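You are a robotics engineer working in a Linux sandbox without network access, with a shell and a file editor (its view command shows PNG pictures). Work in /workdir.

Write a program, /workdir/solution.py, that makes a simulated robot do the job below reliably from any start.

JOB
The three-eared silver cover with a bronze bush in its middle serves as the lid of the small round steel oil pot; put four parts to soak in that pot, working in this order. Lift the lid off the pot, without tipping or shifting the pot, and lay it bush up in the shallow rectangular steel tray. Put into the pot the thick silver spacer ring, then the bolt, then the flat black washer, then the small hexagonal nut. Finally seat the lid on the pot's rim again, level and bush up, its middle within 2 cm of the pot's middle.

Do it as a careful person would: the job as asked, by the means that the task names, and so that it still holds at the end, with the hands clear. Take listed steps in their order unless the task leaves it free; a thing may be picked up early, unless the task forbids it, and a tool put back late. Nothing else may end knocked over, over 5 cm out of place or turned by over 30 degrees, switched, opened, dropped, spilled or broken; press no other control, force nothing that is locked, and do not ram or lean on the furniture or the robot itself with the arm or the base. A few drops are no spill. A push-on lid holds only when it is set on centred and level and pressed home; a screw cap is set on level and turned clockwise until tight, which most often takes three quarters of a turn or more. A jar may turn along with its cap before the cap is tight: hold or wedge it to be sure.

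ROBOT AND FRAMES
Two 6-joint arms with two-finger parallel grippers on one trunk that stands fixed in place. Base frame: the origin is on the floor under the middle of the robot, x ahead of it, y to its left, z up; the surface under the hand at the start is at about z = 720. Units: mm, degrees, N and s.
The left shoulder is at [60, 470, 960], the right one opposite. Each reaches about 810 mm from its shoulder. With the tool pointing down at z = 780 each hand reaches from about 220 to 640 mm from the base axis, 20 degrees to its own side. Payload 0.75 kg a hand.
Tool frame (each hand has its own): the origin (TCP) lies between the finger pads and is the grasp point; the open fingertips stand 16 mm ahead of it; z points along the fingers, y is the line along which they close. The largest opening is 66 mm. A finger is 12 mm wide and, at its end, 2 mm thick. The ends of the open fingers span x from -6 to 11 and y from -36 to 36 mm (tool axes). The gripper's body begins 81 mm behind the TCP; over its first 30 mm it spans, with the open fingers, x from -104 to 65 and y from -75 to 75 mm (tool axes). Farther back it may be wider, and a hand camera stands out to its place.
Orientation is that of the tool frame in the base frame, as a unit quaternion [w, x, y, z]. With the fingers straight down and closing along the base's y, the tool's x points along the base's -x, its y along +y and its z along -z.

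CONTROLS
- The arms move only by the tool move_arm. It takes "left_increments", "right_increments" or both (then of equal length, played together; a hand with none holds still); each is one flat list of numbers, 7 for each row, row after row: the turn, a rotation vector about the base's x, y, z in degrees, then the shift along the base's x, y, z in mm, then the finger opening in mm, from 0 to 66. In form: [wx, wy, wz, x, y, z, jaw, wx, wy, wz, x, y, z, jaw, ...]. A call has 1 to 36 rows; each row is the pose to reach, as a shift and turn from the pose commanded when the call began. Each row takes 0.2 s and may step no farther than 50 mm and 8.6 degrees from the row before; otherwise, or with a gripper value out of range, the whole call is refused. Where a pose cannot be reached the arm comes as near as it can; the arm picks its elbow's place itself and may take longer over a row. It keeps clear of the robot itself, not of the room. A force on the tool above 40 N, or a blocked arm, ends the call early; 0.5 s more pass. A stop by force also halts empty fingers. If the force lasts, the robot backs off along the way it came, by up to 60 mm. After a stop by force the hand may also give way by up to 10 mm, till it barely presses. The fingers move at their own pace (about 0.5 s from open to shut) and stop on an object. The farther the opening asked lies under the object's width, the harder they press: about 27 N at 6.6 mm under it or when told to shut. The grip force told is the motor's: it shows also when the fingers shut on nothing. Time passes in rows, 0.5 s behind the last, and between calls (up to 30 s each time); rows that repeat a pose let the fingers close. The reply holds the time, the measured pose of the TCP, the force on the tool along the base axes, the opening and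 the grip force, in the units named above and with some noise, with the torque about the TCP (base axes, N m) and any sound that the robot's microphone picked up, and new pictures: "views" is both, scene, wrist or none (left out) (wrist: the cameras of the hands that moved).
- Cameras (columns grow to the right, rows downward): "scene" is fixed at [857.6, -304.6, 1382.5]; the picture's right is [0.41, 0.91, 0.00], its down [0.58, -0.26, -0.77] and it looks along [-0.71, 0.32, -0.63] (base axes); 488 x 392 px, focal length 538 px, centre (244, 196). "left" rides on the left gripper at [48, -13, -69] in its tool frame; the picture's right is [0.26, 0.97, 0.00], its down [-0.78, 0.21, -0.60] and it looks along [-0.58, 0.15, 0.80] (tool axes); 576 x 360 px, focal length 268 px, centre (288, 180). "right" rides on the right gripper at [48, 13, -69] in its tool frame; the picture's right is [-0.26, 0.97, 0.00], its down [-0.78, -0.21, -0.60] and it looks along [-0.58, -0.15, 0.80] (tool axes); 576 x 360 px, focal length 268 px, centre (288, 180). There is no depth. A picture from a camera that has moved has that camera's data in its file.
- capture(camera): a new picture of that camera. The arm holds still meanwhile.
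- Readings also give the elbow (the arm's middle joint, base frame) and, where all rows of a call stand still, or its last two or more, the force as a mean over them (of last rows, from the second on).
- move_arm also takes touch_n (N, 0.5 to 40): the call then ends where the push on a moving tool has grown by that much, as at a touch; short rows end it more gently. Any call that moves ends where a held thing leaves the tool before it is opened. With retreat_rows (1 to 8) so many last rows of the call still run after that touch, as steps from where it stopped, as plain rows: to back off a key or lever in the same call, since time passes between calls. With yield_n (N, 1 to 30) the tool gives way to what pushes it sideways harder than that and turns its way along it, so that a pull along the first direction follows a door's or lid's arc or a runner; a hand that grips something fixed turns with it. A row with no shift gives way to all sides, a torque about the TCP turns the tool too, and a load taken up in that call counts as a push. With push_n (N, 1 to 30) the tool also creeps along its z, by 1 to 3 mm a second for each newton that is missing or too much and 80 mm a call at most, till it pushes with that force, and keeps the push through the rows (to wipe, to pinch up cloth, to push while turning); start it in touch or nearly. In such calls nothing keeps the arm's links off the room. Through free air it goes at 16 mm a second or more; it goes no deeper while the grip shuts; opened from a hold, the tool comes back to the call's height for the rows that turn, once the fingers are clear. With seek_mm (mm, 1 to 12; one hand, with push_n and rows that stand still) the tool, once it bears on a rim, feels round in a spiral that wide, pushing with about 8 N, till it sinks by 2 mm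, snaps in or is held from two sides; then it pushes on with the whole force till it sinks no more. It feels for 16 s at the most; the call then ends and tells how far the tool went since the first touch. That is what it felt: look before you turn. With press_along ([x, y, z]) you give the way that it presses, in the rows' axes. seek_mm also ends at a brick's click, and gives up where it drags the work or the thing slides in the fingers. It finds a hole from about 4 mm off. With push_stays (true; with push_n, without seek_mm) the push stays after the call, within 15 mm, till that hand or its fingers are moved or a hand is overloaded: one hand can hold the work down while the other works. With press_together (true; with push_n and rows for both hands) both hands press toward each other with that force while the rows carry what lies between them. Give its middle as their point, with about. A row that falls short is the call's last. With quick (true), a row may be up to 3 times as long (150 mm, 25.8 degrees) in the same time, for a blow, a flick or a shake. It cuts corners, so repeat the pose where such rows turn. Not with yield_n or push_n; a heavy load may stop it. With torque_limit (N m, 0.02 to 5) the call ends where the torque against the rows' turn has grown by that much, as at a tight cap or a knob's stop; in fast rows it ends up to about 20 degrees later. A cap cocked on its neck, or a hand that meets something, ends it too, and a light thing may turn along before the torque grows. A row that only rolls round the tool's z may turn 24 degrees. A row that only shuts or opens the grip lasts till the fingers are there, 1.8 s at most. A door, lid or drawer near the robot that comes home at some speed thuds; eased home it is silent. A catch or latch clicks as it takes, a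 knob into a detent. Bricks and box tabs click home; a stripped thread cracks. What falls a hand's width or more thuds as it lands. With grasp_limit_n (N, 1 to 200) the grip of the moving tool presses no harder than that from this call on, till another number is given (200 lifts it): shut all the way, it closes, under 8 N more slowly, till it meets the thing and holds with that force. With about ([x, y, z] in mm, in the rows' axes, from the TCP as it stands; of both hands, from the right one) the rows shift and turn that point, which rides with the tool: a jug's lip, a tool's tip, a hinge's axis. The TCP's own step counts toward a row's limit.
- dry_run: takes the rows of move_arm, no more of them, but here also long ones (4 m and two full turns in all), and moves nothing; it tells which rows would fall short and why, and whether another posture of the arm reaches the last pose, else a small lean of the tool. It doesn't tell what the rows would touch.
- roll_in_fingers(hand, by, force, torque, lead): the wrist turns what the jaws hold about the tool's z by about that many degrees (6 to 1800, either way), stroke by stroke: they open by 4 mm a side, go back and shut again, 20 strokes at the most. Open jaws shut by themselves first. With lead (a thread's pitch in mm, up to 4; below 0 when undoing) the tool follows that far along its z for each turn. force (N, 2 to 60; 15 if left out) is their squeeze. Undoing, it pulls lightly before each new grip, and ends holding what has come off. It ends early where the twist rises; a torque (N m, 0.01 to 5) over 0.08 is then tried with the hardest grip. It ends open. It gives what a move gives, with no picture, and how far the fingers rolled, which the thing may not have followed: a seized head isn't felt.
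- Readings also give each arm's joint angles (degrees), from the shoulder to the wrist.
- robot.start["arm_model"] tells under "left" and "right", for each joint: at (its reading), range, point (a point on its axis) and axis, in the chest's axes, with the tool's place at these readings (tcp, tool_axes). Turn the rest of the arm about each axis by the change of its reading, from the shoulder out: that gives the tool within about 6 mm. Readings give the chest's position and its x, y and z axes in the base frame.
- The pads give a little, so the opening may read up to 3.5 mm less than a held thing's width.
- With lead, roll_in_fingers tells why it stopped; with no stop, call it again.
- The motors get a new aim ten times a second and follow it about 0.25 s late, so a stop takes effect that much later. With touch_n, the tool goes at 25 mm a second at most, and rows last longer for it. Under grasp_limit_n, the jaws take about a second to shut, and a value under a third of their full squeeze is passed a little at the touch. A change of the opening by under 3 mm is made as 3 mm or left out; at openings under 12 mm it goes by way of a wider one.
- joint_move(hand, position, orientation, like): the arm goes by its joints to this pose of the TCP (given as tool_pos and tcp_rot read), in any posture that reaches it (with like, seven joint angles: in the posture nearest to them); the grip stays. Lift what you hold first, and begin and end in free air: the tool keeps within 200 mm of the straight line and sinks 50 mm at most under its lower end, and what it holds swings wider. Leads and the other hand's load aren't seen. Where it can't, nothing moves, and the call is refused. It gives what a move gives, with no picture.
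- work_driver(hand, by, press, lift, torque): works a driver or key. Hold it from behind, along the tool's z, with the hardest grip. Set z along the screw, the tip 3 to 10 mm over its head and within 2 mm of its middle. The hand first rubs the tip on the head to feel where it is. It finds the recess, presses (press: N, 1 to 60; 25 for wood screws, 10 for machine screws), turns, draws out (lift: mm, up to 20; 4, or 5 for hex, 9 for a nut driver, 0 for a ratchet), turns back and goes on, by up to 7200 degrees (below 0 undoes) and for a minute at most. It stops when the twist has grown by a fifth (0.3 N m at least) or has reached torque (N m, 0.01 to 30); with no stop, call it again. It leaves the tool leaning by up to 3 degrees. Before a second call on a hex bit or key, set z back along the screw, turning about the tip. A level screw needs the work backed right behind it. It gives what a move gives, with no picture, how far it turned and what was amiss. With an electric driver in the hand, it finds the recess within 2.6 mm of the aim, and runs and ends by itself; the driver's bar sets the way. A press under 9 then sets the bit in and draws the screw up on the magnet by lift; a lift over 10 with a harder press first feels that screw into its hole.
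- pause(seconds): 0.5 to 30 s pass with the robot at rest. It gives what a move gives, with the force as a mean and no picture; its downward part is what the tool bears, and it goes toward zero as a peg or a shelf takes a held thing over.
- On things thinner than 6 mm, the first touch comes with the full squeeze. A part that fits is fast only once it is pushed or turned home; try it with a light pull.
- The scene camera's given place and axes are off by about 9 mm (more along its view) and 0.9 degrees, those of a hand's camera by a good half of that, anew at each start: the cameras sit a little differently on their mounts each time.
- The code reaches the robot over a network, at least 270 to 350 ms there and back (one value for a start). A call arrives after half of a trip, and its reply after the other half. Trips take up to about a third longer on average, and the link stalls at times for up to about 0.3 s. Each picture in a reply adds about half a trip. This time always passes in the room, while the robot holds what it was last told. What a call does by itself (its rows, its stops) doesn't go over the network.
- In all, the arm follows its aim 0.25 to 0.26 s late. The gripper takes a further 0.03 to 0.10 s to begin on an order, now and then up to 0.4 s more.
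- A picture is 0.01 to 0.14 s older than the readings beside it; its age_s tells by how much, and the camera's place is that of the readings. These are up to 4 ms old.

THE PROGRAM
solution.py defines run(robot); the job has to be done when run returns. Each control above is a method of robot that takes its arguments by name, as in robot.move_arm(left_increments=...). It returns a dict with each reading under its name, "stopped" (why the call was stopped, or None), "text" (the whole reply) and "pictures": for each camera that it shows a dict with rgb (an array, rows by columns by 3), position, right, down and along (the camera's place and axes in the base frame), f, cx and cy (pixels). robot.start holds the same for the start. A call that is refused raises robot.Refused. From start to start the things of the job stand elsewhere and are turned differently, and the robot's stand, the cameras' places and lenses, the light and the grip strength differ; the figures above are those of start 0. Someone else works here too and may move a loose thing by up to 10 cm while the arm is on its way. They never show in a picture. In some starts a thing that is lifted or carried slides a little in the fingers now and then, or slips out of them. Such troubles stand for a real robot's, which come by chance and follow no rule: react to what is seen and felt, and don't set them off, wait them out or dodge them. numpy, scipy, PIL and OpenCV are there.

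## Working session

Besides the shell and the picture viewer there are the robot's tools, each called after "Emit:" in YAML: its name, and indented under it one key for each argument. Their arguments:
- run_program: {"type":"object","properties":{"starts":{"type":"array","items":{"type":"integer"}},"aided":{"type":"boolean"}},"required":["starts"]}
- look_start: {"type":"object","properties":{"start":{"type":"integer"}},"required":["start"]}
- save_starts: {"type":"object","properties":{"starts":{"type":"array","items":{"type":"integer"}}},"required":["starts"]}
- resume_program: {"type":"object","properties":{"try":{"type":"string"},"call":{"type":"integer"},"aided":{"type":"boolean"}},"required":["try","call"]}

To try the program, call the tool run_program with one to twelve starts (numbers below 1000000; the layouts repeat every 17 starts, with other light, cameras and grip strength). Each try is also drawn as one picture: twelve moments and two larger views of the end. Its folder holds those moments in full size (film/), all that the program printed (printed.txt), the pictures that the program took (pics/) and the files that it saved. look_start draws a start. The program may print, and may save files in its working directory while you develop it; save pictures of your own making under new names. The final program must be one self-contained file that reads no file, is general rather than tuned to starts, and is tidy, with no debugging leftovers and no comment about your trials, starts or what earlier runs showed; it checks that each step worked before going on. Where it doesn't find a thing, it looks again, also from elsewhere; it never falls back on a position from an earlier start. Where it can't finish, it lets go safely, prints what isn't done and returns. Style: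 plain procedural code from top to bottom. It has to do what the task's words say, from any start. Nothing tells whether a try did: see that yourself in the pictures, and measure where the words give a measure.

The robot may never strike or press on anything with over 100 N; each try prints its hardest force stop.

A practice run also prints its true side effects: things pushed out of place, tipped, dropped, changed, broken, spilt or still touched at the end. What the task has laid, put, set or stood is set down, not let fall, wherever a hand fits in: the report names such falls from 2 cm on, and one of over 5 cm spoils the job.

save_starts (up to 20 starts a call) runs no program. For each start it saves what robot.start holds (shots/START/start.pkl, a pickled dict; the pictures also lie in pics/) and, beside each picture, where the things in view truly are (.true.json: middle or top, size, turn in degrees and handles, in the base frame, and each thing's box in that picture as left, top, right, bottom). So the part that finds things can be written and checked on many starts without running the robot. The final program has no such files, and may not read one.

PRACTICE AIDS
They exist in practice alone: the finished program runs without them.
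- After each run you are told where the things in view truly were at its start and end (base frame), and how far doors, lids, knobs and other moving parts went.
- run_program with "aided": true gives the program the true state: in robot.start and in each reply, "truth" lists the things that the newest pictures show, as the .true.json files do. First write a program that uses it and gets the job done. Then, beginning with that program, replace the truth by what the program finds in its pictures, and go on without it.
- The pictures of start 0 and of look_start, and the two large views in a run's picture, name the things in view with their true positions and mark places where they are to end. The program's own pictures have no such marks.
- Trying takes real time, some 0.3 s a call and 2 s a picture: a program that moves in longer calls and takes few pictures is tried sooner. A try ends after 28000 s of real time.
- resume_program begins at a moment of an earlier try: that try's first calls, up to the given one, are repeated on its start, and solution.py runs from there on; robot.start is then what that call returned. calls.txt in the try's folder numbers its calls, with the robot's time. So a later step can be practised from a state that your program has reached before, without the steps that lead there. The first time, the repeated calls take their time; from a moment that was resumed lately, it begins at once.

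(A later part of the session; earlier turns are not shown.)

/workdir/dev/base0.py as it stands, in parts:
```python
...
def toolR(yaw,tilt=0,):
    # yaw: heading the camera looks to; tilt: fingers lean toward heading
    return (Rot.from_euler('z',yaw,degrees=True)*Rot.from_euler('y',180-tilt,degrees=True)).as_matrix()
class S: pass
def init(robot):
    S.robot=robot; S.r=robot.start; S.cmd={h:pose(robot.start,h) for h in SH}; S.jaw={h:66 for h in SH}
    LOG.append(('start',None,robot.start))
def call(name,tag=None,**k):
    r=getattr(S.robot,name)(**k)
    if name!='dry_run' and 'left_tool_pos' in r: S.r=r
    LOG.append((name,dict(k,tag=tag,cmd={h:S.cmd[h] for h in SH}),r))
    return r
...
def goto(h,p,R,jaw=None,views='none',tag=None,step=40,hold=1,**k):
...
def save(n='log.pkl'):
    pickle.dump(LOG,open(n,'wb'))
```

View /workdir/m.png

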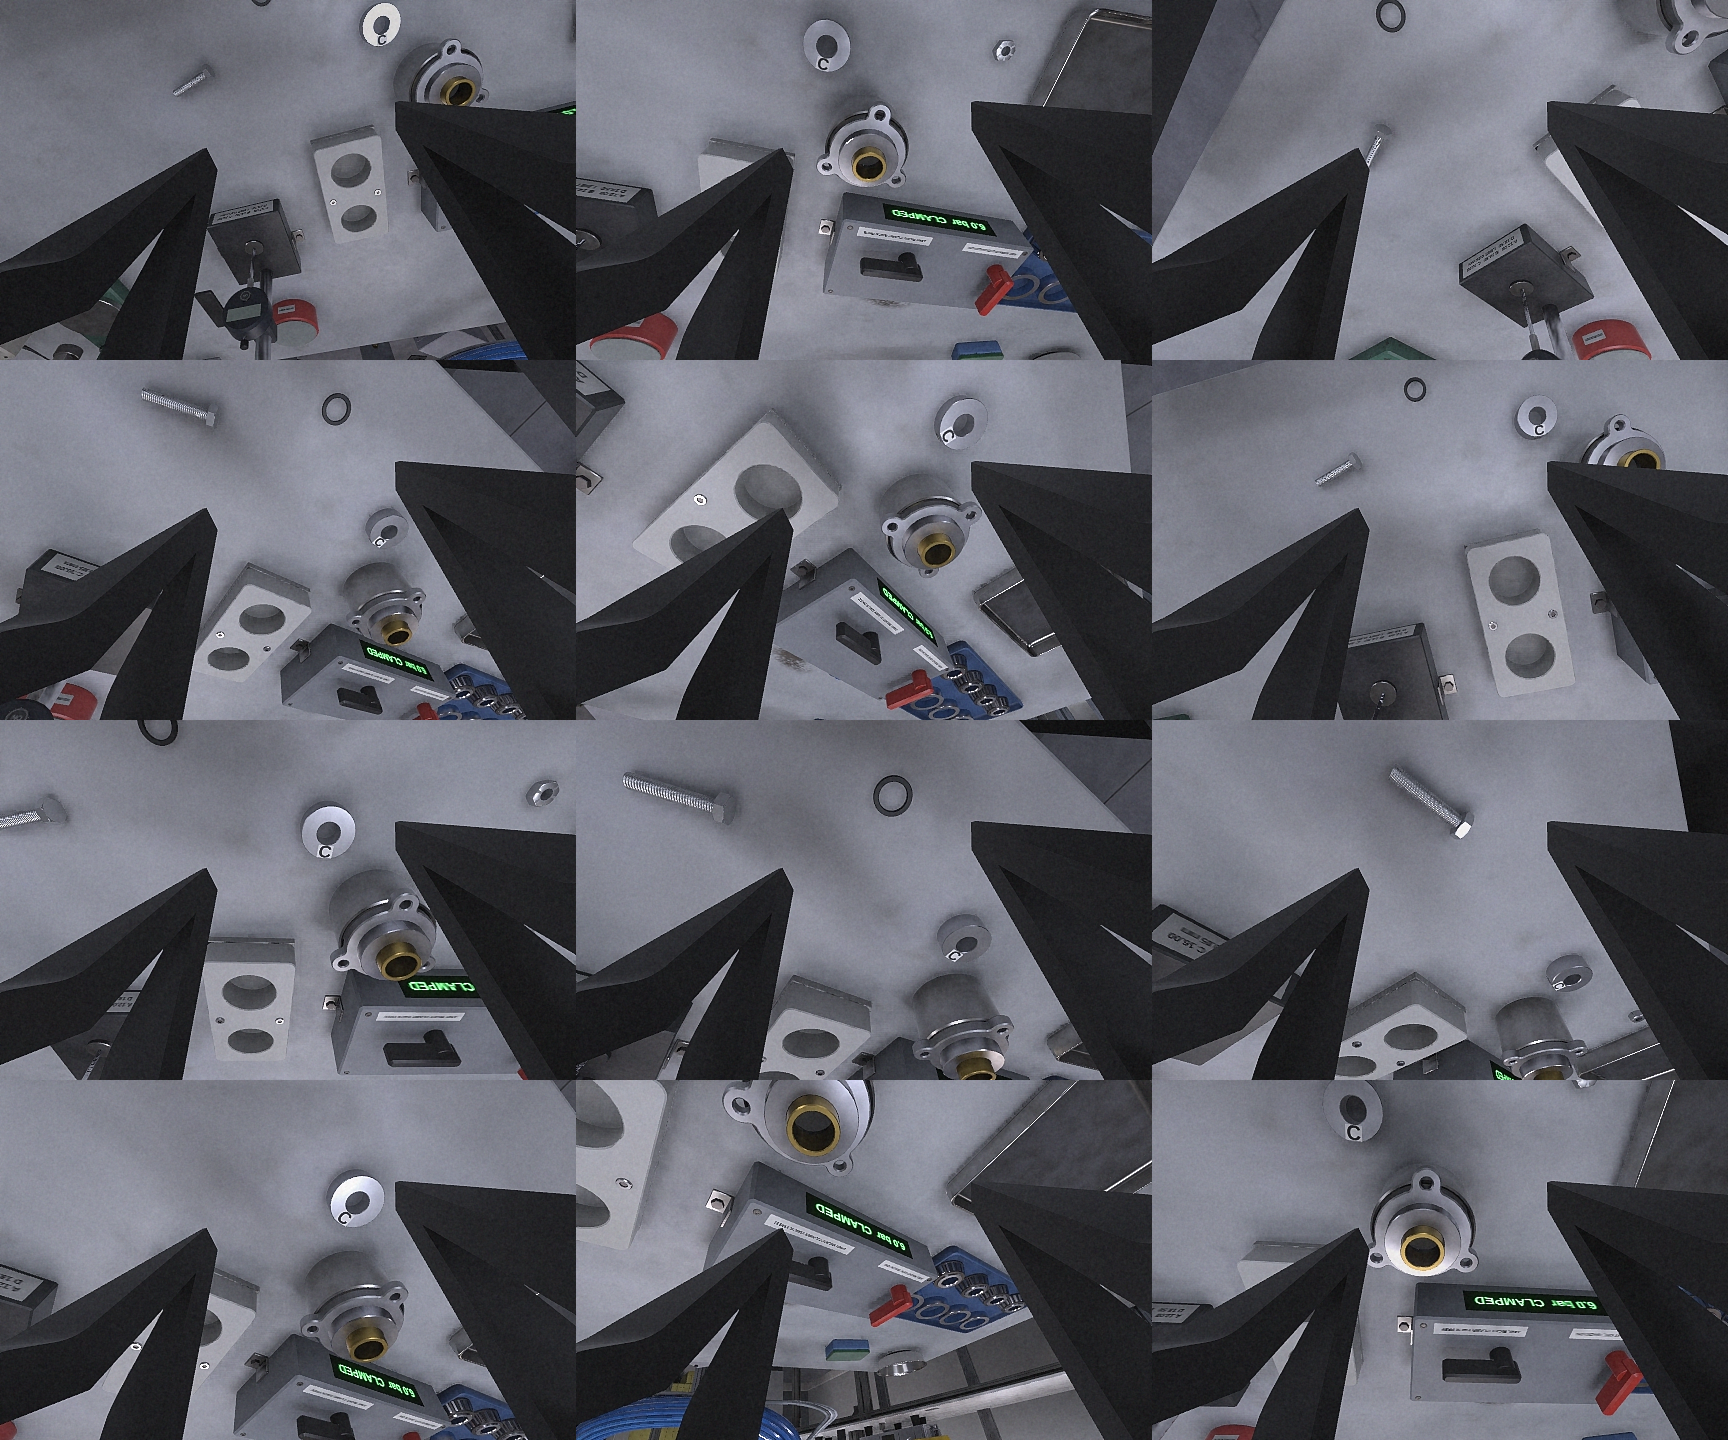

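```bash
cd /workdir; cat > dev/ba.py <<'E'
import pickle,numpy as np,cv2,sys
from scipy.spatial.transform import Rotation as Rot
from scipy.optimize import least_squares
from scipy.sparse import lil_matrix
def camof(p): 
    R=np.array([p['right'],p['down'],p['along']]).T
    return np.array(p['position'],float),Rot.from_matrix(R).as_matrix()
def proj(c,R,P,f=268.4,k1=0):
    q=(P-c)@R; x=q[...,:2]/q[...,2:]
    return x*(1+k1*(x**2).sum(-1,keepdims=True))*f+[287.5,179.5]
def back(c,R,uv,z,f=268.4):
    d=np.concatenate([(np.atleast_2d(uv)-[287.5,179.5])/f,np.ones((len(np.atleast_2d(uv)),1))],1)@R.T
    return c+d*((z-c[2])/d[:,2:])
def views(L,h):
    return [r for n,k,r in L if h in r.get('pictures',{}) and (k is None or k['tag']=='sv')]
def fingermask(V,h):
    st=np.array([r['pictures'][h]['rgb'].max(2) for r in V])
    m=(np.percentile(st,70,axis=0)<65).astype(np.uint8)
    return cv2.dilate(m,np.ones((9,9),np.uint8))
def tracks(V,h):
    fm=fingermask(V,h)
    sift=cv2.SIFT_create(contrastThreshold=0.012)
    F=[]
    for r in V:
        p=r['pictures'][h]; c,R=camof(p)
        g=cv2.cvtColor(p['rgb'],cv2.COLOR_RGB2GRAY)
        s=0.7
        X,Y=np.meshgrid(np.arange(180,800,s),np.arange(-500,500,s),indexing='ij')
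        P=np.stack([X,Y,np.full_like(X,740)],-1)
        uv=proj(c,R,P).astype(np.float32); ok=((P-c)@R)[...,2]>30
        top=cv2.remap(g,uv[...,0],uv[...,1],cv2.INTER_CUBIC)
        m=cv2.remap(255*(1-fm),uv[...,0],uv[...,1],cv2.INTER_NEAREST)*ok
        m=cv2.erode(m.astype(np.uint8),np.ones((11,11),np.uint8))
        kp,de=sift.detectAndCompute(top,m)
        W=np.array([[180+(k.pt[1]-.25)*s,-500+(k.pt[0]-.25)*s,740] for k in kp])
        F.append((proj(c,R,W),de,W,np.array([k.size*s for k in kp])))
    par={}
    def find(a):
        while par.setdefault(a,a)!=a: a=par[a]
        return a
    for i in range(len(V)):
        for j in range(i):
            D=np.sqrt(np.maximum(0,(F[i][1]**2).sum(1)[:,None]+(F[j][1]**2).sum(1)[None]-2*F[i][1]@F[j][1].T))
            G=np.linalg.norm(F[i][2][:,None]-F[j][2][None],axis=2)
            D[G>80]=1e4
            o=np.argsort(D,1)[:,:2]; a=np.arange(len(D))
            ok=(D[a,o[:,0]]<0.7*np.minimum(D[a,o[:,1]],400))&(D.argmin(0)[o[:,0]]==a)&(F[i][3]<25)
            a=a[ok];b=o[ok,0]
            if len(a)<15: continue
            K=np.array([[268.4,0,287.5],[0,268.4,179.5],[0,0,1]])
            E,inl=cv2.findEssentialMat(F[i][0][a],F[j][0][b],K,cv2.RANSAC,0.999,0.8)
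            if inl is None or inl.sum()<12: continue
            for x,y in zip(a[inl[:,0]>0],b[inl[:,0]>0]): par[find((i,x))]=find((j,y))
    T={}
    for a in list(par): T.setdefault(find(a),[]).append(a)
    T=[t for t in T.values() if len(t)>=3 and len({a[0] for a in t})==len(t)]
    obs=np.array([[k,a[0],*F[a[0]][0][a[1]]] for k,t in enumerate(T) for a in t])
    X=np.array([np.mean([F[a[0]][2][a[1]] for a in t],0) for t in T])
    return obs,X
if __name__=='__main__':
    L=pickle.load(open(sys.argv[1],'rb'))
    out={}
    for h in ('right','left'):
        V=views(L,h); obs,X=tracks(V,h); print(h,len(V),len(X),len(obs),np.bincount(obs[:,1].astype(int)))
        out[h]=(obs,X)
    pickle.dump(out,open(sys.argv[1]+'.tr','wb'))
E
time python3 dev/ba.py runs/002_start0/log.pkl
```

```text
right 22 464 1743 [ 63  38  68  97 145  14 165 121  31  43  54  65  33  25 111 163 152 109
 142  28   1  75]
left 22 521 2081 [153  26 150 173 114  47 139 108 102  89  87  83  38  38 116 126  83  89
 139  18  27 136]
real	1m50.344s
user	2m11.921s
sys	0m17.737s
```

```bash
cd /workdir; cat > dev/ba2.py <<'E'
import sys; sys.path.insert(0,'dev')
from ba import *
np.set_printoptions(precision=2,suppress=True,linewidth=160)
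L=pickle.load(open(sys.argv[1],'rb')); TR=pickle.load(open(sys.argv[1]+'.tr','rb'))
def rod(w): return Rot.from_rotvec(w).as_matrix()
def solve(obs,X,camfun,th,prior,iters=25):
    """camfun(th)->(C,R,f,k1); prior(th)->residuals; Schur LM"""
    k=obs[:,0].astype(int); v=obs[:,1].astype(int); X=X.copy(); X0=X.copy()
    def res(cam,X):
        C,R,f,k1=cam
        q=np.einsum('ni,nij->nj',X[k]-C[v],R[v]); x=q[:,:2]/np.maximum(q[:,2:],10)
        return x*(1+k1*(x**2).sum(1,keepdims=True))*f+[287.5,179.5]-obs[:,2:]
    for it in range(iters):
        sc=max(0.5,20*0.6**it)
        cam=camfun(th); r=res(cam,X); w=1/np.sqrt(1+(r**2).sum(1)/sc**2)/sc
        A=np.stack([(res(camfun(th+1e-4*e),X)-r)/1e-4 for e in np.eye(len(th))],-1)*w[:,None,None]
        B=np.stack([(res(cam,X+1e-3*e)-r)/1e-3 for e in np.eye(3)],-1)*w[:,None,None]
        rw=r*w[:,None]
        p=prior(th); Jp=np.stack([(prior(th+1e-4*e)-p)/1e-4 for e in np.eye(len(th))],-1)
        V=np.zeros((len(X),3,3)); np.add.at(V,k,np.einsum('nai,naj->nij',B,B)); V+=np.eye(3)/200**2
        W=np.zeros((len(X),len(th),3)); np.add.at(W,k,np.einsum('nai,naj->nij',A,B))
        gb=np.zeros((len(X),3)); np.add.at(gb,k,np.einsum('nai,na->ni',B,rw))
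        A2=A.reshape(-1,len(th)); U=A2.T@A2+Jp.T@Jp; ga=A2.T@rw.ravel()+Jp.T@p
        Vi=np.linalg.inv(V); WV=W@Vi
        Sm=U-np.einsum('nij,nkj->ik',WV,W,optimize=True)
        d=-np.linalg.solve(Sm,ga-np.einsum('nij,nj->i',WV,gb))
        X-=np.einsum('nij,nj->ni',Vi,gb+np.einsum('nij,i->nj',W,d)); th=th+d
    r=np.linalg.norm(res(camfun(th),X),axis=1)
    return th,X,r,np.linalg.inv(Sm)
def fk(am,q):
    R=np.eye(3);t=np.zeros(3);P=[];A=[]
    for i in (0,1,3,4,5,6):
        a=np.array(am['axis'][i]);p=np.array(am['point'][i])+[0,0,960]
        P.append(R@p+t);A.append(R@a)
        Q=rod(a/np.linalg.norm(a)*np.radians(q[i]-am['at'][i]))
        t=t+R@(p-Q@p);R=R@Q
    return R@(np.array(am['tcp'])+[0,0,960])+t,R@np.array(am['tool_axes']).T,np.array(P),np.array(A)
if __name__=='__main__':
  out={}
  for h in ('right','left'):
    V=views(L,h); obs,X=TR[h]; n=len(V)
    C0=np.array([camof(r['pictures'][h])[0] for r in V]);R0=np.array([camof(r['pictures'][h])[1] for r in V])
    def cf(th):
        d=th[:6*n].reshape(n,6)
        return C0+d[:,:3],rod(np.radians(d[:,3:]))@R0,268.4+th[-2],th[-1]
    th,X,r,_=solve(obs,X,cf,np.zeros(6*n+2),lambda t:t/np.r_[np.tile([8,8,8,4,4,4],n),10,.1])
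    print(h,'res',np.percentile(r,[50,80,95]),'f,k1',th[-2:],th[-1]*100)
    am=L[0][2]['arm_model'][h]
    for i in range(n):
        p=fk(am,V[i][h+'_joint angles'])[0]
        print(i,(obs[:,1]==i).sum(),th[6*i:6*i+6],np.array(V[i][h+'_joint angles']),p-V[i][h+'_tool_pos'])
    out[h]=(cf(th),X,r)
  pickle.dump(out,open(sys.argv[1]+'.ba','wb'))
E
time python3 dev/ba2.py runs/002_start0/log.pkl
```

```text
right res [ 0.22  0.73 17.05] f,k1 [ 0.44 -0.  ] -0.05938315436363244
0 63 [-6.74  0.83  1.16  1.16  1.5   0.98] [41.5 11.1  0.  85.9  0.  83.6 41.4] [-0.05  0.64  0.2 ]
1 38 [-6.19  4.36  3.2   1.81  0.67  0.48] [ 27.3  -8.4   0.  111.2   0.2  78.1  27.2] [ 0.02 -0.21 -0.15]
2 68 [-6.57  1.45 -0.2   0.69  1.65  0.69] [44.9  4.5  0.  95.7  0.1 79.6 44.8] [-0.2  -0.01 -0.4 ]
3 97 [-5.78  0.17 -2.87 -0.22  2.19  1.45] [56.6 26.9  0.  63.3 -0.1 89.7 56.4] [ 0.09  0.24 -0.11]
4 145 [-0.07 -2.06 -3.76 -0.21  1.82  0.38] [56.6 28.5  0.  74.9  0.1 75.7 26.8] [ 0.14 -0.    0.06]
5 14 [-3.48  0.46  0.06 -0.13  1.88 -0.14] [ 45.7  10.8   0.  104.8  -0.9  65.5  75.6] [0.15 0.05 0.28]
6 165 [ 0.77  0.58 -0.65  0.48  0.87 -1.18] [ 42.1   2.8   0.  119.2   1.1  59.   -8.3] [-0.16 -0.08 -0.07]
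7 121 [ 3.33  1.01  0.8   0.79  1.14 -0.13] [ 42.5  25.6   0.   84.8   1.1  70.2 -27.3] [ 0.13 -0.18  0.52]
8 31 [-2.21 -6.09  7.58  3.55  0.91  0.78] [ 32.5  31.    0.   69.5  13.2 100.3  32.6] [ 0.09  0.11 -0.26]
9 43 [-0.07 -5.1   5.03  1.74  1.62  2.88] [ 43.   60.3   0.   15.4  19.4 121.1  51.2] [ 0.58 -0.29 -0.03]
10 54 [2.12 5.75 2.85 1.82 0.55 0.38] [ 32.4  25.    0.   78.5   0.7  79.5 -67.7] [-0.02 -0.21 -0.08]
11 65 [ 3.01 -3.79  0.27 -0.52  2.12 -0.97] [55.4 21.6  0.  99.6  0.1 58.4 35.1] [-0.55 -0.05 -0.57]
12 33 [ 2.28 -2.31 -4.02 -0.29  0.03 -2.21] [ 48.4  12.4   0.  123.1   0.8  45.7  -2. ] [-0.53  0.04 -0.29]
13 25 [ 3.14  0.42 -0.09  0.91 -0.34 -2.23] [ 28.6   8.9   0.  128.1   1.4  44.4 -42.5] [0.   0.23 0.28]
14 111 [ 3.44 -2.2  -0.78 -0.21  0.99 -1.11] [ 49.1  20.8   0.  103.    1.1  55.9  -1.6] [ 0.07 -0.35  0.16]
15 163 [ 5.41 -2.34 -3.79 -0.54  1.15 -0.35] [54.4 28.9  0.  82.1  1.  49.3 -1.2] [-0.31  0.64 -0.1 ]
16 152 [ 6.88 -3.07 -4.45 -0.75  0.84 -0.54] [55.  32.6  0.  78.7  0.9 39.5 -0.7] [-0.39  0.27  0.12]
17 109 [ 1.99 -3.31 -3.71 -0.3   1.98  0.35] [57.2 40.1  0.  63.4 -0.3 76.4 37.1] [0.08 0.12 0.52]
18 142 [ 0.08  2.39 -0.77  0.74  0.4  -0.45] [ 37.3 -13.    0.  127.3   5.1  52.2 -15.5] [-0.3   0.17 -0.15]
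19 28 [2.31 7.27 0.4  1.28 0.96 0.57] [ 41.7  38.3   0.   63.1   0.7  80.5 -98. ] [-0.29  0.12  0.59]
20 1 [-0.18  1.91  0.68  2.39  0.87 -1.82] [  27.5   21.7    0.    89.4    0.    72.3 -142.4] [ 0.18 -0.12  0.21]
21 75 [-3.48  3.67  3.05  0.5   2.04  0.63] [42.8  3.6  0.  98.3 -0.2 78.6 42.8] [ 0.08 -0.23  0.03]
left res [0.21 0.74 8.74] f,k1 [ 1.14 -0.  ] -0.07905067493103672
0 153 [-4.17  0.46 -2.97 -0.7   1.36 -0.09] [54.6 29.4  0.  61.3  0.1 90.1 54.4] [-0.46 -0.1  -0.15]
1 26 [ 0.12  0.64  5.96 -1.52 -0.15  0.6 ] [ 27.5 -10.4   0.  111.6   0.7  78.7  27.3] [-0.09  0.06  0.31]
2 150 [-3.    0.05  1.13 -1.03  0.79  0.42] [44.9  4.2  0.  95.1  0.4 80.  44.8] [ 0.33 -0.23  0.42]
3 173 [-4.71  0.05 -3.24 -0.63  1.48 -0.13] [56.4 26.9  0.  62.6  0.1 90.2 56.3] [-0.29 -0.03 -0.52]
4 114 [-0.89 -0.07 -4.02 -0.63  1.44  0.77] [56.3 28.9  0.  73.7  0.6 76.8 26.3] [-0.    0.23 -0.01]
5 47 [-3.56  3.7  -0.18 -0.62  0.45  1.37] [ 45.1  10.5   0.  104.6  -0.4  65.8  74.5] [ 0.38 -0.43  0.22]
6 139 [ 2.17  0.09  1.84 -0.91  0.55  1.83] [ 41.8   2.5   0.  118.8   1.2  59.9  -8.9] [ 0.42 -0.11  0.36]
7 108 [ 2.44 -2.46 -1.39 -1.13  0.84  1.16] [ 42.5  25.6   0.   83.8   1.4  71.1 -27.6] [ 0.12 -0.02  0.27]
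8 102 [-0.12  1.51  1.96 -1.42  0.01  0.76] [ 32.3  30.5   0.   69.5  13.7 100.7  32.5] [ 0.03 -0.05  0.41]
9 89 [-0.32  1.78 12.42 -3.57 -1.81 -0.78] [ 43.   60.    0.   16.1  20.  121.3  51.2] [-0.22 -0.47  0.81]
10 87 [ 3.08 -6.52  1.68 -1.53  0.42  0.8 ] [ 32.2  25.2   0.   77.6   1.   80.8 -67.9] [-0.09 -0.17 -0.2 ]
11 83 [ 0.5   3.56 -3.62 -0.37  0.94  1.78] [ 55.1  21.1   0.  100.    0.6  58.7  34.5] [-0.2  -0.14  0.23]
12 38 [ 2.06  3.55 -0.83 -0.47  0.36  2.72] [ 48.   12.1   0.  123.    1.5  46.1  -3.1] [-0.32  0.15  0.04]
13 38 [ 5.81  3.32  3.68 -0.84 -0.16  2.42] [ 28.1   8.9   0.  127.4   1.9  45.6 -43.3] [-0.01  0.17 -0.34]
14 116 [ 2.3   1.89 -2.08 -0.58  0.81  1.93] [ 49.   20.4   0.  102.5   1.5  57.1  -2.1] [-0.2  -0.29 -0.05]
15 126 [ 3.25 -1.16 -3.62 -0.7   1.31  1.15] [53.9 29.   0.  81.1  1.9 50.5 -2. ] [-0.14 -0.21  0.38]
16 83 [ 4.78 -0.98 -4.06 -0.67  1.4   1.16] [54.6 32.6  0.  77.7  2.1 40.6 -1.9] [-0.01  0.41  0.32]
17 89 [ 0.16  3.21 -6.05 -0.74  1.48  0.7 ] [56.9 39.8  0.  63.5  0.4 76.2 36.3] [ 0.22  0.01 -0.28]
18 139 [ 3.81 -1.28  5.17 -1.26  0.35  1.32] [ 36.3 -13.4   0.  126.7   5.8  53.1 -16.8] [0.42 0.19 0.15]
19 18 [-3.83 -4.4  -6.53 -2.31  0.38  0.67] [ 41.5  38.    0.   62.9   0.8  81.  -98.2] [-0.19 -0.53 -0.3 ]
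20 27 [-7.07 -6.3   3.22 -1.39 -1.23  1.05] [  27.5   22.3    0.    88.    -0.5   73.5 -142.1] [ 0.23 -0.4   0.37]
21 136 [-2.82 -0.67  1.53 -1.01  0.54  0.59] [42.3  3.4  0.  97.9  0.6 79.2 42. ] [-0.23 -0.25 -0.28]
real	0m3.126s
user	0m5.704s
sys	0m0.096s
```

```bash
cd /workdir; cat > dev/ba3.py <<'E'
import sys; sys.path.insert(0,'dev')
from ba2 import *
BA=pickle.load(open(sys.argv[1]+'.ba','rb'))
def tool(r,h):
    q=r[h+'_tcp_rot']
    return np.array(r[h+'_tool_pos'],float),Rot.from_quat([q[1],q[2],q[3],q[0]]).as_matrix()
def ring(img,c,R,P,rad,kind):
    # rectify about P, return pixel of centre
    s=.25; a=np.arange(-45,45,s); X,Y=np.meshgrid(a,a,indexing='ij')
    uv=proj(c,R,P+np.stack([X,Y,0*X],-1)).astype(np.float32)
    t=cv2.remap(img,uv[...,0],uv[...,1],cv2.INTER_LINEAR,borderValue=(128,128,128)).astype(np.float32)
    f=-t.mean(2) if kind=='dark' else (t[...,0]+t[...,1])/2-t[...,2]
    b=np.arange(-18,18.01,s); rr=np.hypot(*np.meshgrid(b,b))
    T=((rr>rad[0])&(rr<rad[1])).astype(np.float32)
    m=cv2.matchTemplate(f,T,cv2.TM_CCOEFF_NORMED); i,j=np.unravel_index(m.argmax(),m.shape)
    W=P+[a[i]+18,a[j]+18,0]
    return proj(c,R,W),m.max()
for h in ('right','left'):
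    V=views(L,h); obs,X=TR[h]; n=len(V); am=L[0][2]['arm_model'][h]
    (C,R,f,k1),X,r=BA[h]
    good=np.ones(len(X),bool); good[obs[r>2,0].astype(int)]=False
    obs=obs[good[obs[:,0].astype(int)]]
    C0=np.array([camof(r['pictures'][h])[0] for r in V]);R0=np.array([camof(r['pictures'][h])[1] for r in V])
    K=[fk(am,v[h+'_joint angles']) for v in V]; PJ=np.array([k[2] for k in K]);AJ=np.array([k[3] for k in K]);TP=np.array([k[0] for k in K]);TRm=np.array([k[1] for k in K])
    # gravity torque (unit mass distribution)
    def tau(i):
        P=PJ[i];A=AJ[i]; M=[((P[1]+P[2])/2,.8,1),((P[2]+P[3])/2,.35,2),((P[3]+P[4])/2,.4,3),((P[4]+P[5])/2,.12,4),(TP[i]-TRm[i][:,2]*95,.8,5)]
        return np.array([sum(np.cross((c-P[j])/1000,[0,0,-9.81*m])@A[j] for c,m,l in M if l>=j) for j in range(6)])
    TAU=np.array([tau(i) for i in range(n)])
    def cf(th,extra=True):
        dq=np.radians(th[:6]+TAU*th[6:12]+(th[18:].reshape(n,6) if extra else 0))
        Cn=C0+np.einsum('nij,j->ni',R0,th[12:15]);Rn=R0@rod(np.radians(th[15:18]))
        for j in range(5,-1,-1):
            Q=rod(AJ[:,j]*dq[:,j:j+1]);Cn=PJ[:,j]+np.einsum('nij,nj->ni',Q,Cn-PJ[:,j]);Rn=Q@Rn
        return Cn,Rn,268.4,0
    for sg in (1e-3,.1,.3):
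        sig=np.r_[[2]*6,[1]*6,[5]*3,[.6]*3,[sg]*(6*n)]
        th,X2,r,cov=solve(obs,X,cf,np.zeros(len(sig)),lambda t:t/sig,15)
        print(h,sg,'res',np.percentile(r,[50,80,95]));print(' off',th[:6],'comp',th[6:12],'mount',th[12:18]);print(' sd',np.sqrt(np.diag(cov))[:18])
        Cn,Rn,_,_=cf(th)
        for P,rad,kind in (([262,-214,722.5],(9.3,12.5),'dark'),([400,-40,801],(10,14),'gold')):
            A=np.zeros((3,3));b=np.zeros(3);c=0
            for i in range(n):
                uv,s=ring(V[i]['pictures'][h]['rgb'],Cn[i],Rn[i],np.array(P,float),rad,kind)
                if s>.65:
                    d=back(Cn[i],Rn[i],uv,0)[0]-Cn[i];d/=np.linalg.norm(d);M=np.eye(3)-np.outer(d,d);A+=M;b+=M@Cn[i];c+=1
            if c>1:print('  ',kind,c,np.linalg.solve(A,b))
    for i in range(n): print(i,(obs[:,1]==i).sum(),th[18:].reshape(n,6)[i],TAU[i],Cn[i]-C0[i],Rot.from_matrix(Rn[i]@R0[i].T).as_rotvec(degrees=True))
E
time python3 dev/ba3.py runs/002_start0/log.pkl
```

```text
right 0.001 res [0.26 0.52 1.08]
 off [-0.09 -0.13  0.78  4.73  0.92 -1.76] comp [ 0.    0.02 -0.09 -0.07 -0.07  0.03] mount [-4.73  0.38  0.93  0.08 -0.02 -0.35]
 sd [0.85 0.27 0.13 0.02 0.06 0.57 1.   0.01 0.02 0.13 0.09 1.   0.51 0.41 0.45 0.04 0.34 0.46]
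   dark 9 [ 248.59 -207.7   718.45]
   gold 8 [382.97 -29.96 795.66]
right 0.1 res [0.19 0.39 0.94]
 off [-0.1  -0.07  0.78  4.74  0.85 -1.96] comp [ 0.    0.01 -0.06 -0.01 -0.02  0.  ] mount [-4.35 -0.11  1.73  0.06 -0.14 -0.25]
 sd [0.85 0.56 0.41 0.11 0.18 0.58 1.   0.03 0.1  0.48 0.29 1.   0.62 0.8  0.87 0.08 0.35 0.46]
   dark 9 [ 248.27 -207.89  716.77]
   gold 10 [382.9  -29.85 793.39]
right 0.3 res [0.19 0.39 0.92]
 off [-0.1  -0.13  0.78  4.65  0.85 -1.94] comp [ 0.    0.02 -0.07 -0.06  0.02  0.  ] mount [-4.27 -0.2   1.92  0.06 -0.15 -0.26]
 sd [0.86 0.81 0.87 0.28 0.34 0.62 1.   0.06 0.25 0.8  0.51 1.   0.84 1.41 1.43 0.13 0.36 0.47]
   dark 9 [ 248.86 -208.12  716.78]
   gold 10 [383.37 -29.95 793.56]
0 36 [-0.   -0.01 -0.02  0.05  0.03 -0.02] [ 0.    6.35  3.99 -0.   -0.01  0.  ] [-9.48 -0.26  0.24] [2.45 4.19 1.43]
1 17 [ 0.01 -0.01  0.01  0.02 -0.01  0.01] [ 0.    4.22  3.92 -0.   -0.01  0.  ] [-8.14  2.08 -0.28] [3.3  3.32 0.95]
2 32 [ 0.   -0.06  0.07 -0.    0.01 -0.01] [ 0.    5.65  3.97 -0.    0.   -0.  ] [-9.96 -0.99  0.14] [2.12 4.26 1.17]
3 61 [ 0.05  0.03 -0.03  0.03 -0.01  0.01] [ 0.    7.87  4.03  0.    0.   -0.  ] [-10.51  -2.73   0.08] [1.29 4.75 2.  ]
4 111 [ 0.    0.    0.03  0.02 -0.05 -0.01] [ 0.    7.91  3.94 -0.    0.01 -0.  ] [-7.74 -2.17 -0.96] [1.17 4.47 0.9 ]
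5 7 [ 0.04  0.08  0.01 -0.19  0.06 -0.12] [ 0.    5.95  3.62  0.01 -0.02 -0.  ] [-11.92  -0.68  -0.6 ] [1.67 4.18 0.2 ]
6 127 [-0.03  0.03 -0.01  0.04 -0.02  0.15] [ 0.    4.91  3.4  -0.01 -0.02  0.  ] [-6.2   1.11 -2.31] [ 1.91  3.54 -0.68]
7 88 [ 0.01 -0.04  0.04 -0.04  0.01  0.03] [ 0.    7.49  3.77 -0.02 -0.01  0.  ] [-5.17  2.44 -3.65] [2.17 3.7  0.36]
8 19 [-0.07 -0.03  0.03  0.07 -0.03  0.  ] [ 0.    7.83  3.66 -0.2  -0.31  0.  ] [-6.77 -0.54  3.  ] [3.94 3.69 1.11]
9 19 [ 0.01 -0.02 -0.01 -0.05  0.04 -0.05] [ 0.    9.53  3.64 -0.24 -0.23  0.  ] [-6.98 -4.69  3.33] [3.01 4.08 3.35]
10 38 [-0.02  0.03 -0.01  0.04 -0.03  0.  ] [ 0.    7.54  3.87 -0.01 -0.05  0.  ] [-3.31  7.03 -6.77] [3.23 3.29 0.86]
11 30 [-0.01 -0.03  0.02  0.05  0.03 -0.06] [ 0.    6.82  3.46 -0.    0.01 -0.  ] [-8.26 -2.65 -0.36] [ 0.93  4.11 -0.41]
12 24 [-0.   -0.04  0.06 -0.03 -0.09  0.11] [ 0.    5.3   2.81 -0.01 -0.02  0.  ] [-6.4  -1.15 -1.78] [ 1.    3.21 -1.43]
13 16 [-0.01 -0.01  0.01  0.07 -0.02  0.05] [ 0.    4.86  2.73 -0.01 -0.02  0.  ] [-5.19  2.99 -3.71] [ 2.09  2.52 -1.53]
14 82 [ 0.03 -0.04 -0.03 -0.07  0.13  0.08] [ 0.    6.65  3.35 -0.01  0.   -0.  ] [-6.52 -0.41 -1.47] [ 1.24  3.68 -0.61]
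15 129 [-0.01  0.03 -0.01  0.02  0.02 -0.04] [ 0.    8.06  4.06 -0.01  0.3  -0.  ] [-5.24 -0.68 -3.47] [0.84 3.65 0.14]
16 124 [-0.01 -0.01  0.02  0.02  0.01 -0.04] [ 0.    8.49  4.19 -0.01  0.43 -0.  ] [-4.48 -1.04 -3.8 ] [ 0.63  3.4  -0.05]
17 77 [-0.02  0.03 -0.02  0.05 -0.03 -0.05] [ 0.    8.77  3.92  0.    0.   -0.  ] [-8.35 -2.65 -0.7 ] [1.13 4.6  0.9 ]
18 113 [-0.    0.02 -0.01  0.04 -0.05 -0.03] [ 0.    3.69  3.88 -0.06  0.2  -0.  ] [-4.96  2.32 -2.85] [2.17 3.06 0.01]
19 15 [ 0.05  0.02 -0.06 -0.01 -0.01  0.02] [ 0.    8.65  3.92 -0.01 -0.03 -0.  ] [-5.95  9.3  -7.81] [2.76 3.74 1.07]
20 1 [-0.02  0.01 -0.01 -0.03 -0.02 -0.  ] [ 0.    7.08  3.71  0.   -0.05 -0.  ] [-7.17 11.13 -7.3 ] [3.6  3.01 0.26]
21 39 [ 0.01  0.01 -0.08  0.01  0.07 -0.09] [ 0.    5.53  3.94  0.   -0.01  0.  ] [-9.58 -0.29  0.52] [2.29 4.17 1.12]
left 0.001 res [0.25 0.61 2.  ]
 off [-0.08 -0.22  0.33  3.77 -0.71 -0.24] comp [ 0.    0.02 -0.08  0.46  0.07 -0.  ] mount [ 4.16  1.14  6.28 -0.21 -0.04 -0.1 ]
 sd [0.81 0.23 0.12 0.02 0.05 0.56 1.   0.01 0.02 0.13 0.08 1.   0.46 0.32 0.38 0.03 0.34 0.45]
   dark 4 [ 251.31 -218.63  717.18]
   gold 3 [391.05 -47.01 797.73]
left 0.1 res [0.18 0.41 1.1 ]
 off [-0.1   1.18 -0.86  4.1  -1.47 -0.53] comp [ 0.   -0.19  0.46  1.22  0.33  0.  ] mount [ 4.38  2.23  5.69 -0.38 -0.34 -0.3 ]
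 sd [0.81 0.41 0.38 0.1  0.16 0.58 1.   0.02 0.1  0.43 0.25 1.   0.53 0.6  0.68 0.07 0.35 0.46]
   dark 4 [ 250.24 -211.45  723.36]
   gold 5 [389.13 -45.67 796.57]
left 0.3 res [0.18 0.39 1.08]
 off [-0.11  0.91 -0.52  4.   -1.1  -0.44] comp [ 0.   -0.14  0.22  0.46  0.44  0.  ] mount [ 4.01  2.62  5.9  -0.24 -0.3  -0.24]
 sd [0.82 0.67 0.88 0.27 0.31 0.61 1.   0.06 0.24 0.76 0.48 1.   0.72 1.2  1.21 0.13 0.36 0.46]
   dark 4 [ 251.01 -216.16  722.65]
   gold 4 [389.85 -47.15 799.87]
0 118 [-0.04  0.03  0.2   0.07  0.11  0.06] [ 0.    8.06  4.02 -0.   -0.01  0.  ] [-1.83  0.18 -1.6 ] [-3.2   2.62 -0.11]
1 13 [-0.05 -0.04  0.02 -0.04 -0.06  0.05] [ 0.    4.05  3.96 -0.01  0.   -0.  ] [ 2.66 -3.4  -4.86] [-3.97  1.    0.64]
2 96 [-0.09 -0.04  0.02  0.03  0.09 -0.06] [ 0.    5.64  3.99 -0.01  0.01 -0.  ] [-0.08 -1.61 -3.12] [-3.52  2.05  0.44]
3 122 [-0.05  0.04  0.18  0.08  0.08  0.09] [ 0.    7.87  4.04 -0.    0.   -0.  ] [-1.84  0.24 -1.81] [-3.11  2.71 -0.15]
4 74 [-0.01  0.1   0.01 -0.02  0.14  0.11] [ 0.    7.95  3.94 -0.01  0.01 -0.  ] [ 0.26 -3.42 -2.43] [-3.18  2.68  0.74]
5 23 [ 0.11 -0.01  0.07  0.07  0.02 -0.02] [ 0.    5.94  3.64  0.   -0.01  0.  ] [-3.48 -0.75 -2.24] [-3.18  1.68  1.32]
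6 84 [ 0.01 -0.05 -0.12 -0.05  0.14  0.02] [ 0.    4.9   3.43 -0.01 -0.02 -0.  ] [ 2.53 -7.77 -4.99] [-3.42  1.73  1.81]
7 75 [-0.    0.08  0.13 -0.09  0.01  0.07] [ 0.    7.52  3.8  -0.02 -0.01 -0.  ] [ 1.23 -9.03 -5.9 ] [-3.61  2.1   1.13]
8 82 [ 0.04  0.21  0.2  -0.01  0.22 -0.04] [ 0.    7.8   3.66 -0.2  -0.31 -0.  ] [-0.1  -1.58 -4.06] [-3.94  1.28  0.76]
9 65 [ 0.02 -0.8  -0.93 -0.17 -0.87 -0.41] [ 0.    9.52  3.64 -0.25 -0.24 -0.  ] [ 0.02  0.39 11.62] [-6.   -0.56 -0.72]
10 69 [-0.08  0.23 -0.05 -0.04 -0.09 -0.03] [ 0.    7.56  3.88 -0.01 -0.06 -0.  ] [  1.48 -12.67  -8.21] [-4.02  1.68  0.7 ]
11 53 [ 0.09  0.09 -0.09 -0.03  0.25  0.06] [ 0.    6.78  3.46 -0.01  0.   -0.  ] [ 0.24 -3.41 -2.49] [-2.89  2.17  1.76]
12 25 [ 0.1  -0.11  0.12  0.09  0.06  0.11] [ 0.    5.29  2.83 -0.01 -0.02 -0.  ] [ 1.49 -6.9  -4.56] [-2.94  1.6   2.66]
13 15 [ 0.07 -0.04  0.07  0.08  0.1  -0.08] [ 0.    4.89  2.76 -0.01 -0.03 -0.  ] [ 3.04 -9.71 -6.3 ] [-3.2   0.86  2.55]
14 85 [ 0.03  0.05  0.03 -0.08  0.16  0.06] [ 0.    6.64  3.39 -0.02 -0.   -0.  ] [ 1.41 -6.59 -4.38] [-3.1   2.03  1.91]
15 100 [-0.03  0.17 -0.06  0.02 -0.06  0.03] [ 0.    8.09  4.08 -0.02  0.29  0.  ] [ 2.11 -6.99 -1.8 ] [-3.22  2.49  1.14]
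16 70 [-0.04  0.25 -0.11  0.14 -0.11  0.  ] [ 0.    8.51  4.21 -0.02  0.43  0.  ] [ 2.77 -6.69 -0.63] [-3.18  2.54  1.15]
17 68 [-0.02  0.05  0.32  0.04 -0.04  0.  ] [ 0.    8.76  3.93 -0.01  0.01 -0.  ] [-0.47 -1.82 -1.96] [-3.19  2.65  0.71]
18 86 [-0.06 -0.08 -0.21  0.03 -0.16 -0.07] [ 0.    3.68  3.91 -0.07  0.2   0.  ] [ 4.91 -8.75 -3.57] [-3.72  1.45  1.36]
19 14 [-0.1  -0.07  0.17  0.05  0.08 -0.06] [ 0.    8.63  3.93 -0.01 -0.03 -0.  ] [ -4.67 -12.76  -5.24] [-3.57  2.4   0.53]
20 21 [ 0.08  0.01 -0.05 -0.03 -0.08  0.03] [ 0.    7.15  3.72  0.01 -0.06 -0.  ] [ -6.25 -13.84  -5.33] [-3.55  1.18  1.03]
21 84 [ 0.03 -0.03  0.06 -0.04 -0.01  0.06] [ 0.    5.51  3.95 -0.01 -0.01 -0.  ] [-0.09 -2.32 -3.64] [-3.59  1.82  0.58]
real	0m8.689s
user	0m12.691s
sys	0m1.031s
```

```bash
cd /workdir; cat > dev/e2.py <<'E'
def run(robot):
    init(robot)
    try:
        # left camera looks at the right gripper
        goto('left',[330,200,1020],toolR(0))
        goto('right',[380,-90,950],toolR(0),jaw=66,hold=2)
        goto('left',[380,70,985],toolR(-90,45),jaw=66,views='both',tag='fg',hold=3)
        goto('right',[380,-90,950],toolR(0),jaw=0,hold=3)
        call('capture','fg',camera='left')
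        goto('right',[380,-90,950],toolR(90),jaw=66,hold=3)
        call('capture','fg',camera='left')
        goto('right',[380,-90,950],toolR(90),jaw=42,hold=3)
        call('capture','fg',camera='left')
        goto('right',[380,-90,950],toolR(90),jaw=0,hold=3)
        call('capture','fg',camera='left')
        goto('left',[330,300,1020],toolR(0))
        h='right'
        p=np.array([380,-220,790.]);R=toolR(50)
        goto(h,p+[0,0,100],R,jaw=36)
        goto(h,p,R,tag='arrive')
        for i in range(3): goto(h,p,R,tag='rest')
        for d in ([1,0,0],[0,1,0],[0,0,1]):
            for s in (1,2,3,4,6,8,6,4,2,0,-2,-4,-2,0):
                goto(h,p+np.array(d)*s,R,tag='step',hold=1)
        for z in range(780,722,-4):
            goto(h,[380,-220,z],R,tag='down',hold=1)
        call('capture','touch',camera='right')
        for z in range(728,760,4):
            goto(h,[380,-220,z],R,tag='up',hold=1)
        goto(h,[380,-220,715],R,tag='touch',touch_n=8,step=4)
        print(S.r['text'])
        goto(h,*S.cmd[h],tag='after')
    finally:
        save()
E
cat dev/base0.py dev/e2.py > solution.py
```

```text
(no output)
```

Emit:
run_program:
  starts: [0]
  aided: true

```text
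start 0: the program ran to its end; ended at 121 s after 85 calls; force stops 0; side effects: none; picture: runs/003_start0/film.png
truly, at the start (base frame, mm): bearing end cover middle [400.0, -40.0, 780.0], turned -90.0 degrees; steel drip tray top [313.0, 227.0, 723.0], turned 7.0 degrees; steel spacer middle [325.0, -94.0, 728.0], turned 87.0 degrees; assembly oil pot middle [400.0, -40.0, 745.0], turned -90.0 degrees; bolt middle [327.0, -323.0, 729.0], turned -76.0 degrees; black steel washer middle [262.0, -214.0, 721.0], turned 49.0 degrees; nut middle [289.0, 69.0, 724.0], turned -73.0 degrees; bronze bush middle [400.0, -40.0, 791.0], slid to 0.0 (shut 0.0, open 11.0); black clamp lever middle [530.0, 29.0, 794.0], turned to 0.0 degrees (shut 0.0, open 90.0); gauge power key middle [578.0, -330.0, 855.0], slid to -0.0 (shut 0.0, open 2.0); red air valve middle [546.0, 170.0, 794.0], turned to 90.0 degrees (shut 0.0, open 90.0); steel drip tray middle [313.0, 227.0, 732.0], turned 7.0 degrees; gauge lifting lever middle [595.0, -374.0, 858.0], turned to -0.0 degrees (shut 0.0, open 60.0); gauge plunger middle [590.0, -330.0, 801.0], slid to -0.0 (shut 0.0, open 37.0); taper roller bearing middle [510.0, 280.0, 735.0], turned 0.0 degrees; bearing outer ring middle [605.0, 278.0, 732.0], turned -90.0 degrees
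truly, at the end (base frame, mm): bearing end cover middle [400.0, -40.0, 780.0], turned -90.0 degrees; steel drip tray top [313.0, 227.0, 723.0], turned 7.0 degrees; steel spacer middle [325.0, -94.0, 728.0], turned 87.0 degrees; assembly oil pot middle [400.0, -40.0, 745.0], turned -90.0 degrees; bolt middle [327.0, -323.0, 729.0], turned -76.0 degrees; nut middle [289.0, 69.0, 724.0], turned -73.0 degrees; bronze bush middle [400.0, -40.0, 791.0], slid to 0.0 (shut 0.0, open 11.0); gauge plunger middle [590.0, -330.0, 801.0], slid to -0.0 (shut 0.0, open 37.0); gauge lifting lever middle [595.0, -374.0, 858.0], turned to -0.0 degrees (shut 0.0, open 60.0); black clamp lever middle [530.0, 29.0, 794.0], turned to 0.0 degrees (shut 0.0, open 90.0); steel drip tray middle [313.0, 227.0, 732.0], turned 7.0 degrees; red air valve middle [546.0, 170.0, 794.0], turned to 90.0 degrees (shut 0.0, open 90.0); taper roller bearing middle [510.0, 280.0, 735.0], turned 0.0 degrees; blue parts tray middle [560.0, 400.0, 729.0], turned -90.0 degrees
truly, parts that move: bronze bush slides from 0 (shut) to 11 (open) mm: 0 at the start, 0 to 0 on the way, 0 at the end; black clamp lever turns from 0 (shut) to 90 (open) degrees: 0 at the start, 0 to 0 on the way, 0 at the end; gauge power key slides from 0 (shut) to 2 (open) mm: -0 at the start, -0 to -0 on the way, -0 at the end; red air valve turns from 0 (shut) to 90 (open) degrees: 90 at the start, 90 to 90 on the way, 90 at the end; gauge lifting lever turns from 0 (shut) to 60 (open) degrees: -0 at the start, -0 to -0 on the way, -0 at the end; gauge plunger slides from 0 (shut) to 37 (open) mm: -0 at the start, -0 to -0 on the way, -0 at the end
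ht down t 103.5 goal [ 380 -220  732] err [-1.6 -1.7  6.4] [0.8 0.6 0.1] F [-1.4, -1.2, 6.1] w 36.0 None
right down t 104.7 goal [ 380 -220  728] err [-1.8 -2.   7.4] [0.7 0.7 0.1] F [-5.7, -4.3, 9.8] w 36.0 None
right down t 106.0 goal [ 380 -220  724] err [-1.6 -2.  11.3] [0.7 0.7 0.1] F [-8.2, -8.1, 18.2] w 35.8 None
right up t 107.9 goal [ 380 -220  728] err [-1.5 -2.1  7.3] [ 0.7  0.7 -0.1] F [-8.5, -6.8, 14.7] w 35.7 None
right up t 109.2 goal [ 380 -220  732] err [-1.6 -2.1  3.4] [ 0.6  0.8 -0.1] F [-5.0, -3.3, 6.2] w 35.8 None
right up t 110.5 goal [ 380 -220  736] err [-2.2 -2.4 -0.5] [0.6 0.9 0.1] F [-0.7, -1.0, -1.8] w 36.0 None
right up t 111.7 goal [ 380 -220  740] err [-4.3 -3.7 -4.5] [0.2 1.5 0.2] F [4.6, 1.5, -5.8] w 36.0 None
right up t 113.0 goal [ 380 -220  744] err [-5.8 -4.4 -8.3] [-0.1  1.7  0.2] F [8.3, 5.8, -9.8] w 36.0 None
right up t 114.3 goal [ 380 -220  748] err [-6.1 -4.5 -9.5] [-0.1  1.8  0.2] F [9.7, 6.7, -10.7] w 36.0 None
right up t 115.6 goal [ 380 -220  752] err [-6.3 -4.5 -9.9] [-0.1  1.8  0.2] F [9.6, 5.8, -10.6] w 36.0 None
right up t 117.0 goal [ 380 -220  756] err [-6.7 -4.7 -9.8] [-0.3  2.   0.2] F [6.0, 3.8, -9.6] w 36.0 None
right touch t 119.8 goal [ 380 -220  715] err [-1.9 -1.4 20.4] [0.8 0.6 0.1] F [2.7, 2.1, 2.3] w 35.8 stopped in row 10 (right hand): the force on the tool changed by as much as was asked; the commanded pose now lies on the row's line, as far along as the tool got
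time_s: 119.8
left_tool_pos: [329.7, 300.2, 1025.3]
left_tcp_rot: [0.0, 0.001, 1.0, -0.006]
left_force: [1.5, -1.4, 1.1]
left_ft_torque: [0.11, 0.17, 0.01]
left_gripper_width: 65.9
left_gripper_force: 0.1
left_joint angles: [31.8, -7.5, 0.0, 105.2, 0.6, 82.0, 31.6]
left_elbow: [77.0, 458.9, 1264.9]
right_tool_pos: [378.1, -221.4, 735.4]
right_tcp_rot: [-0.002, -0.423, 0.906, 0.009]
right_force: [2.7, 2.1, 2.3]
right_ft_torque: [-0.1, -0.12, -0.04]
right_gripper_width: 35.8
right_gripper_force: 0.0
right_joint angles: [37.5, 34.8, 0.0, 107.5, 1.6, 37.7, -13.9]
right_elbow: [234.9, -336.0, 1172.1]
right joints allow a turn about the tool's z of: [190.0, -160.0]
chest position: [-0.1, 0.1, 960.0]
chest axes: [[1.0, 0.0, 0.0001], [0.0, 1.0, 0.0], [-0.0001, 0.0, 1.0]]
stopped in row 10 (right hand): the force on the tool changed by as much as was asked; the commanded pose now lies on the row's line, as far along as the tool got
right after t 121.1 goal [ 380. -220.  715.] err [-2.  -1.3 20.5] [0.7 0.4 0.2] F [1.1, 1.2, -1.0] w 36.0 None
```

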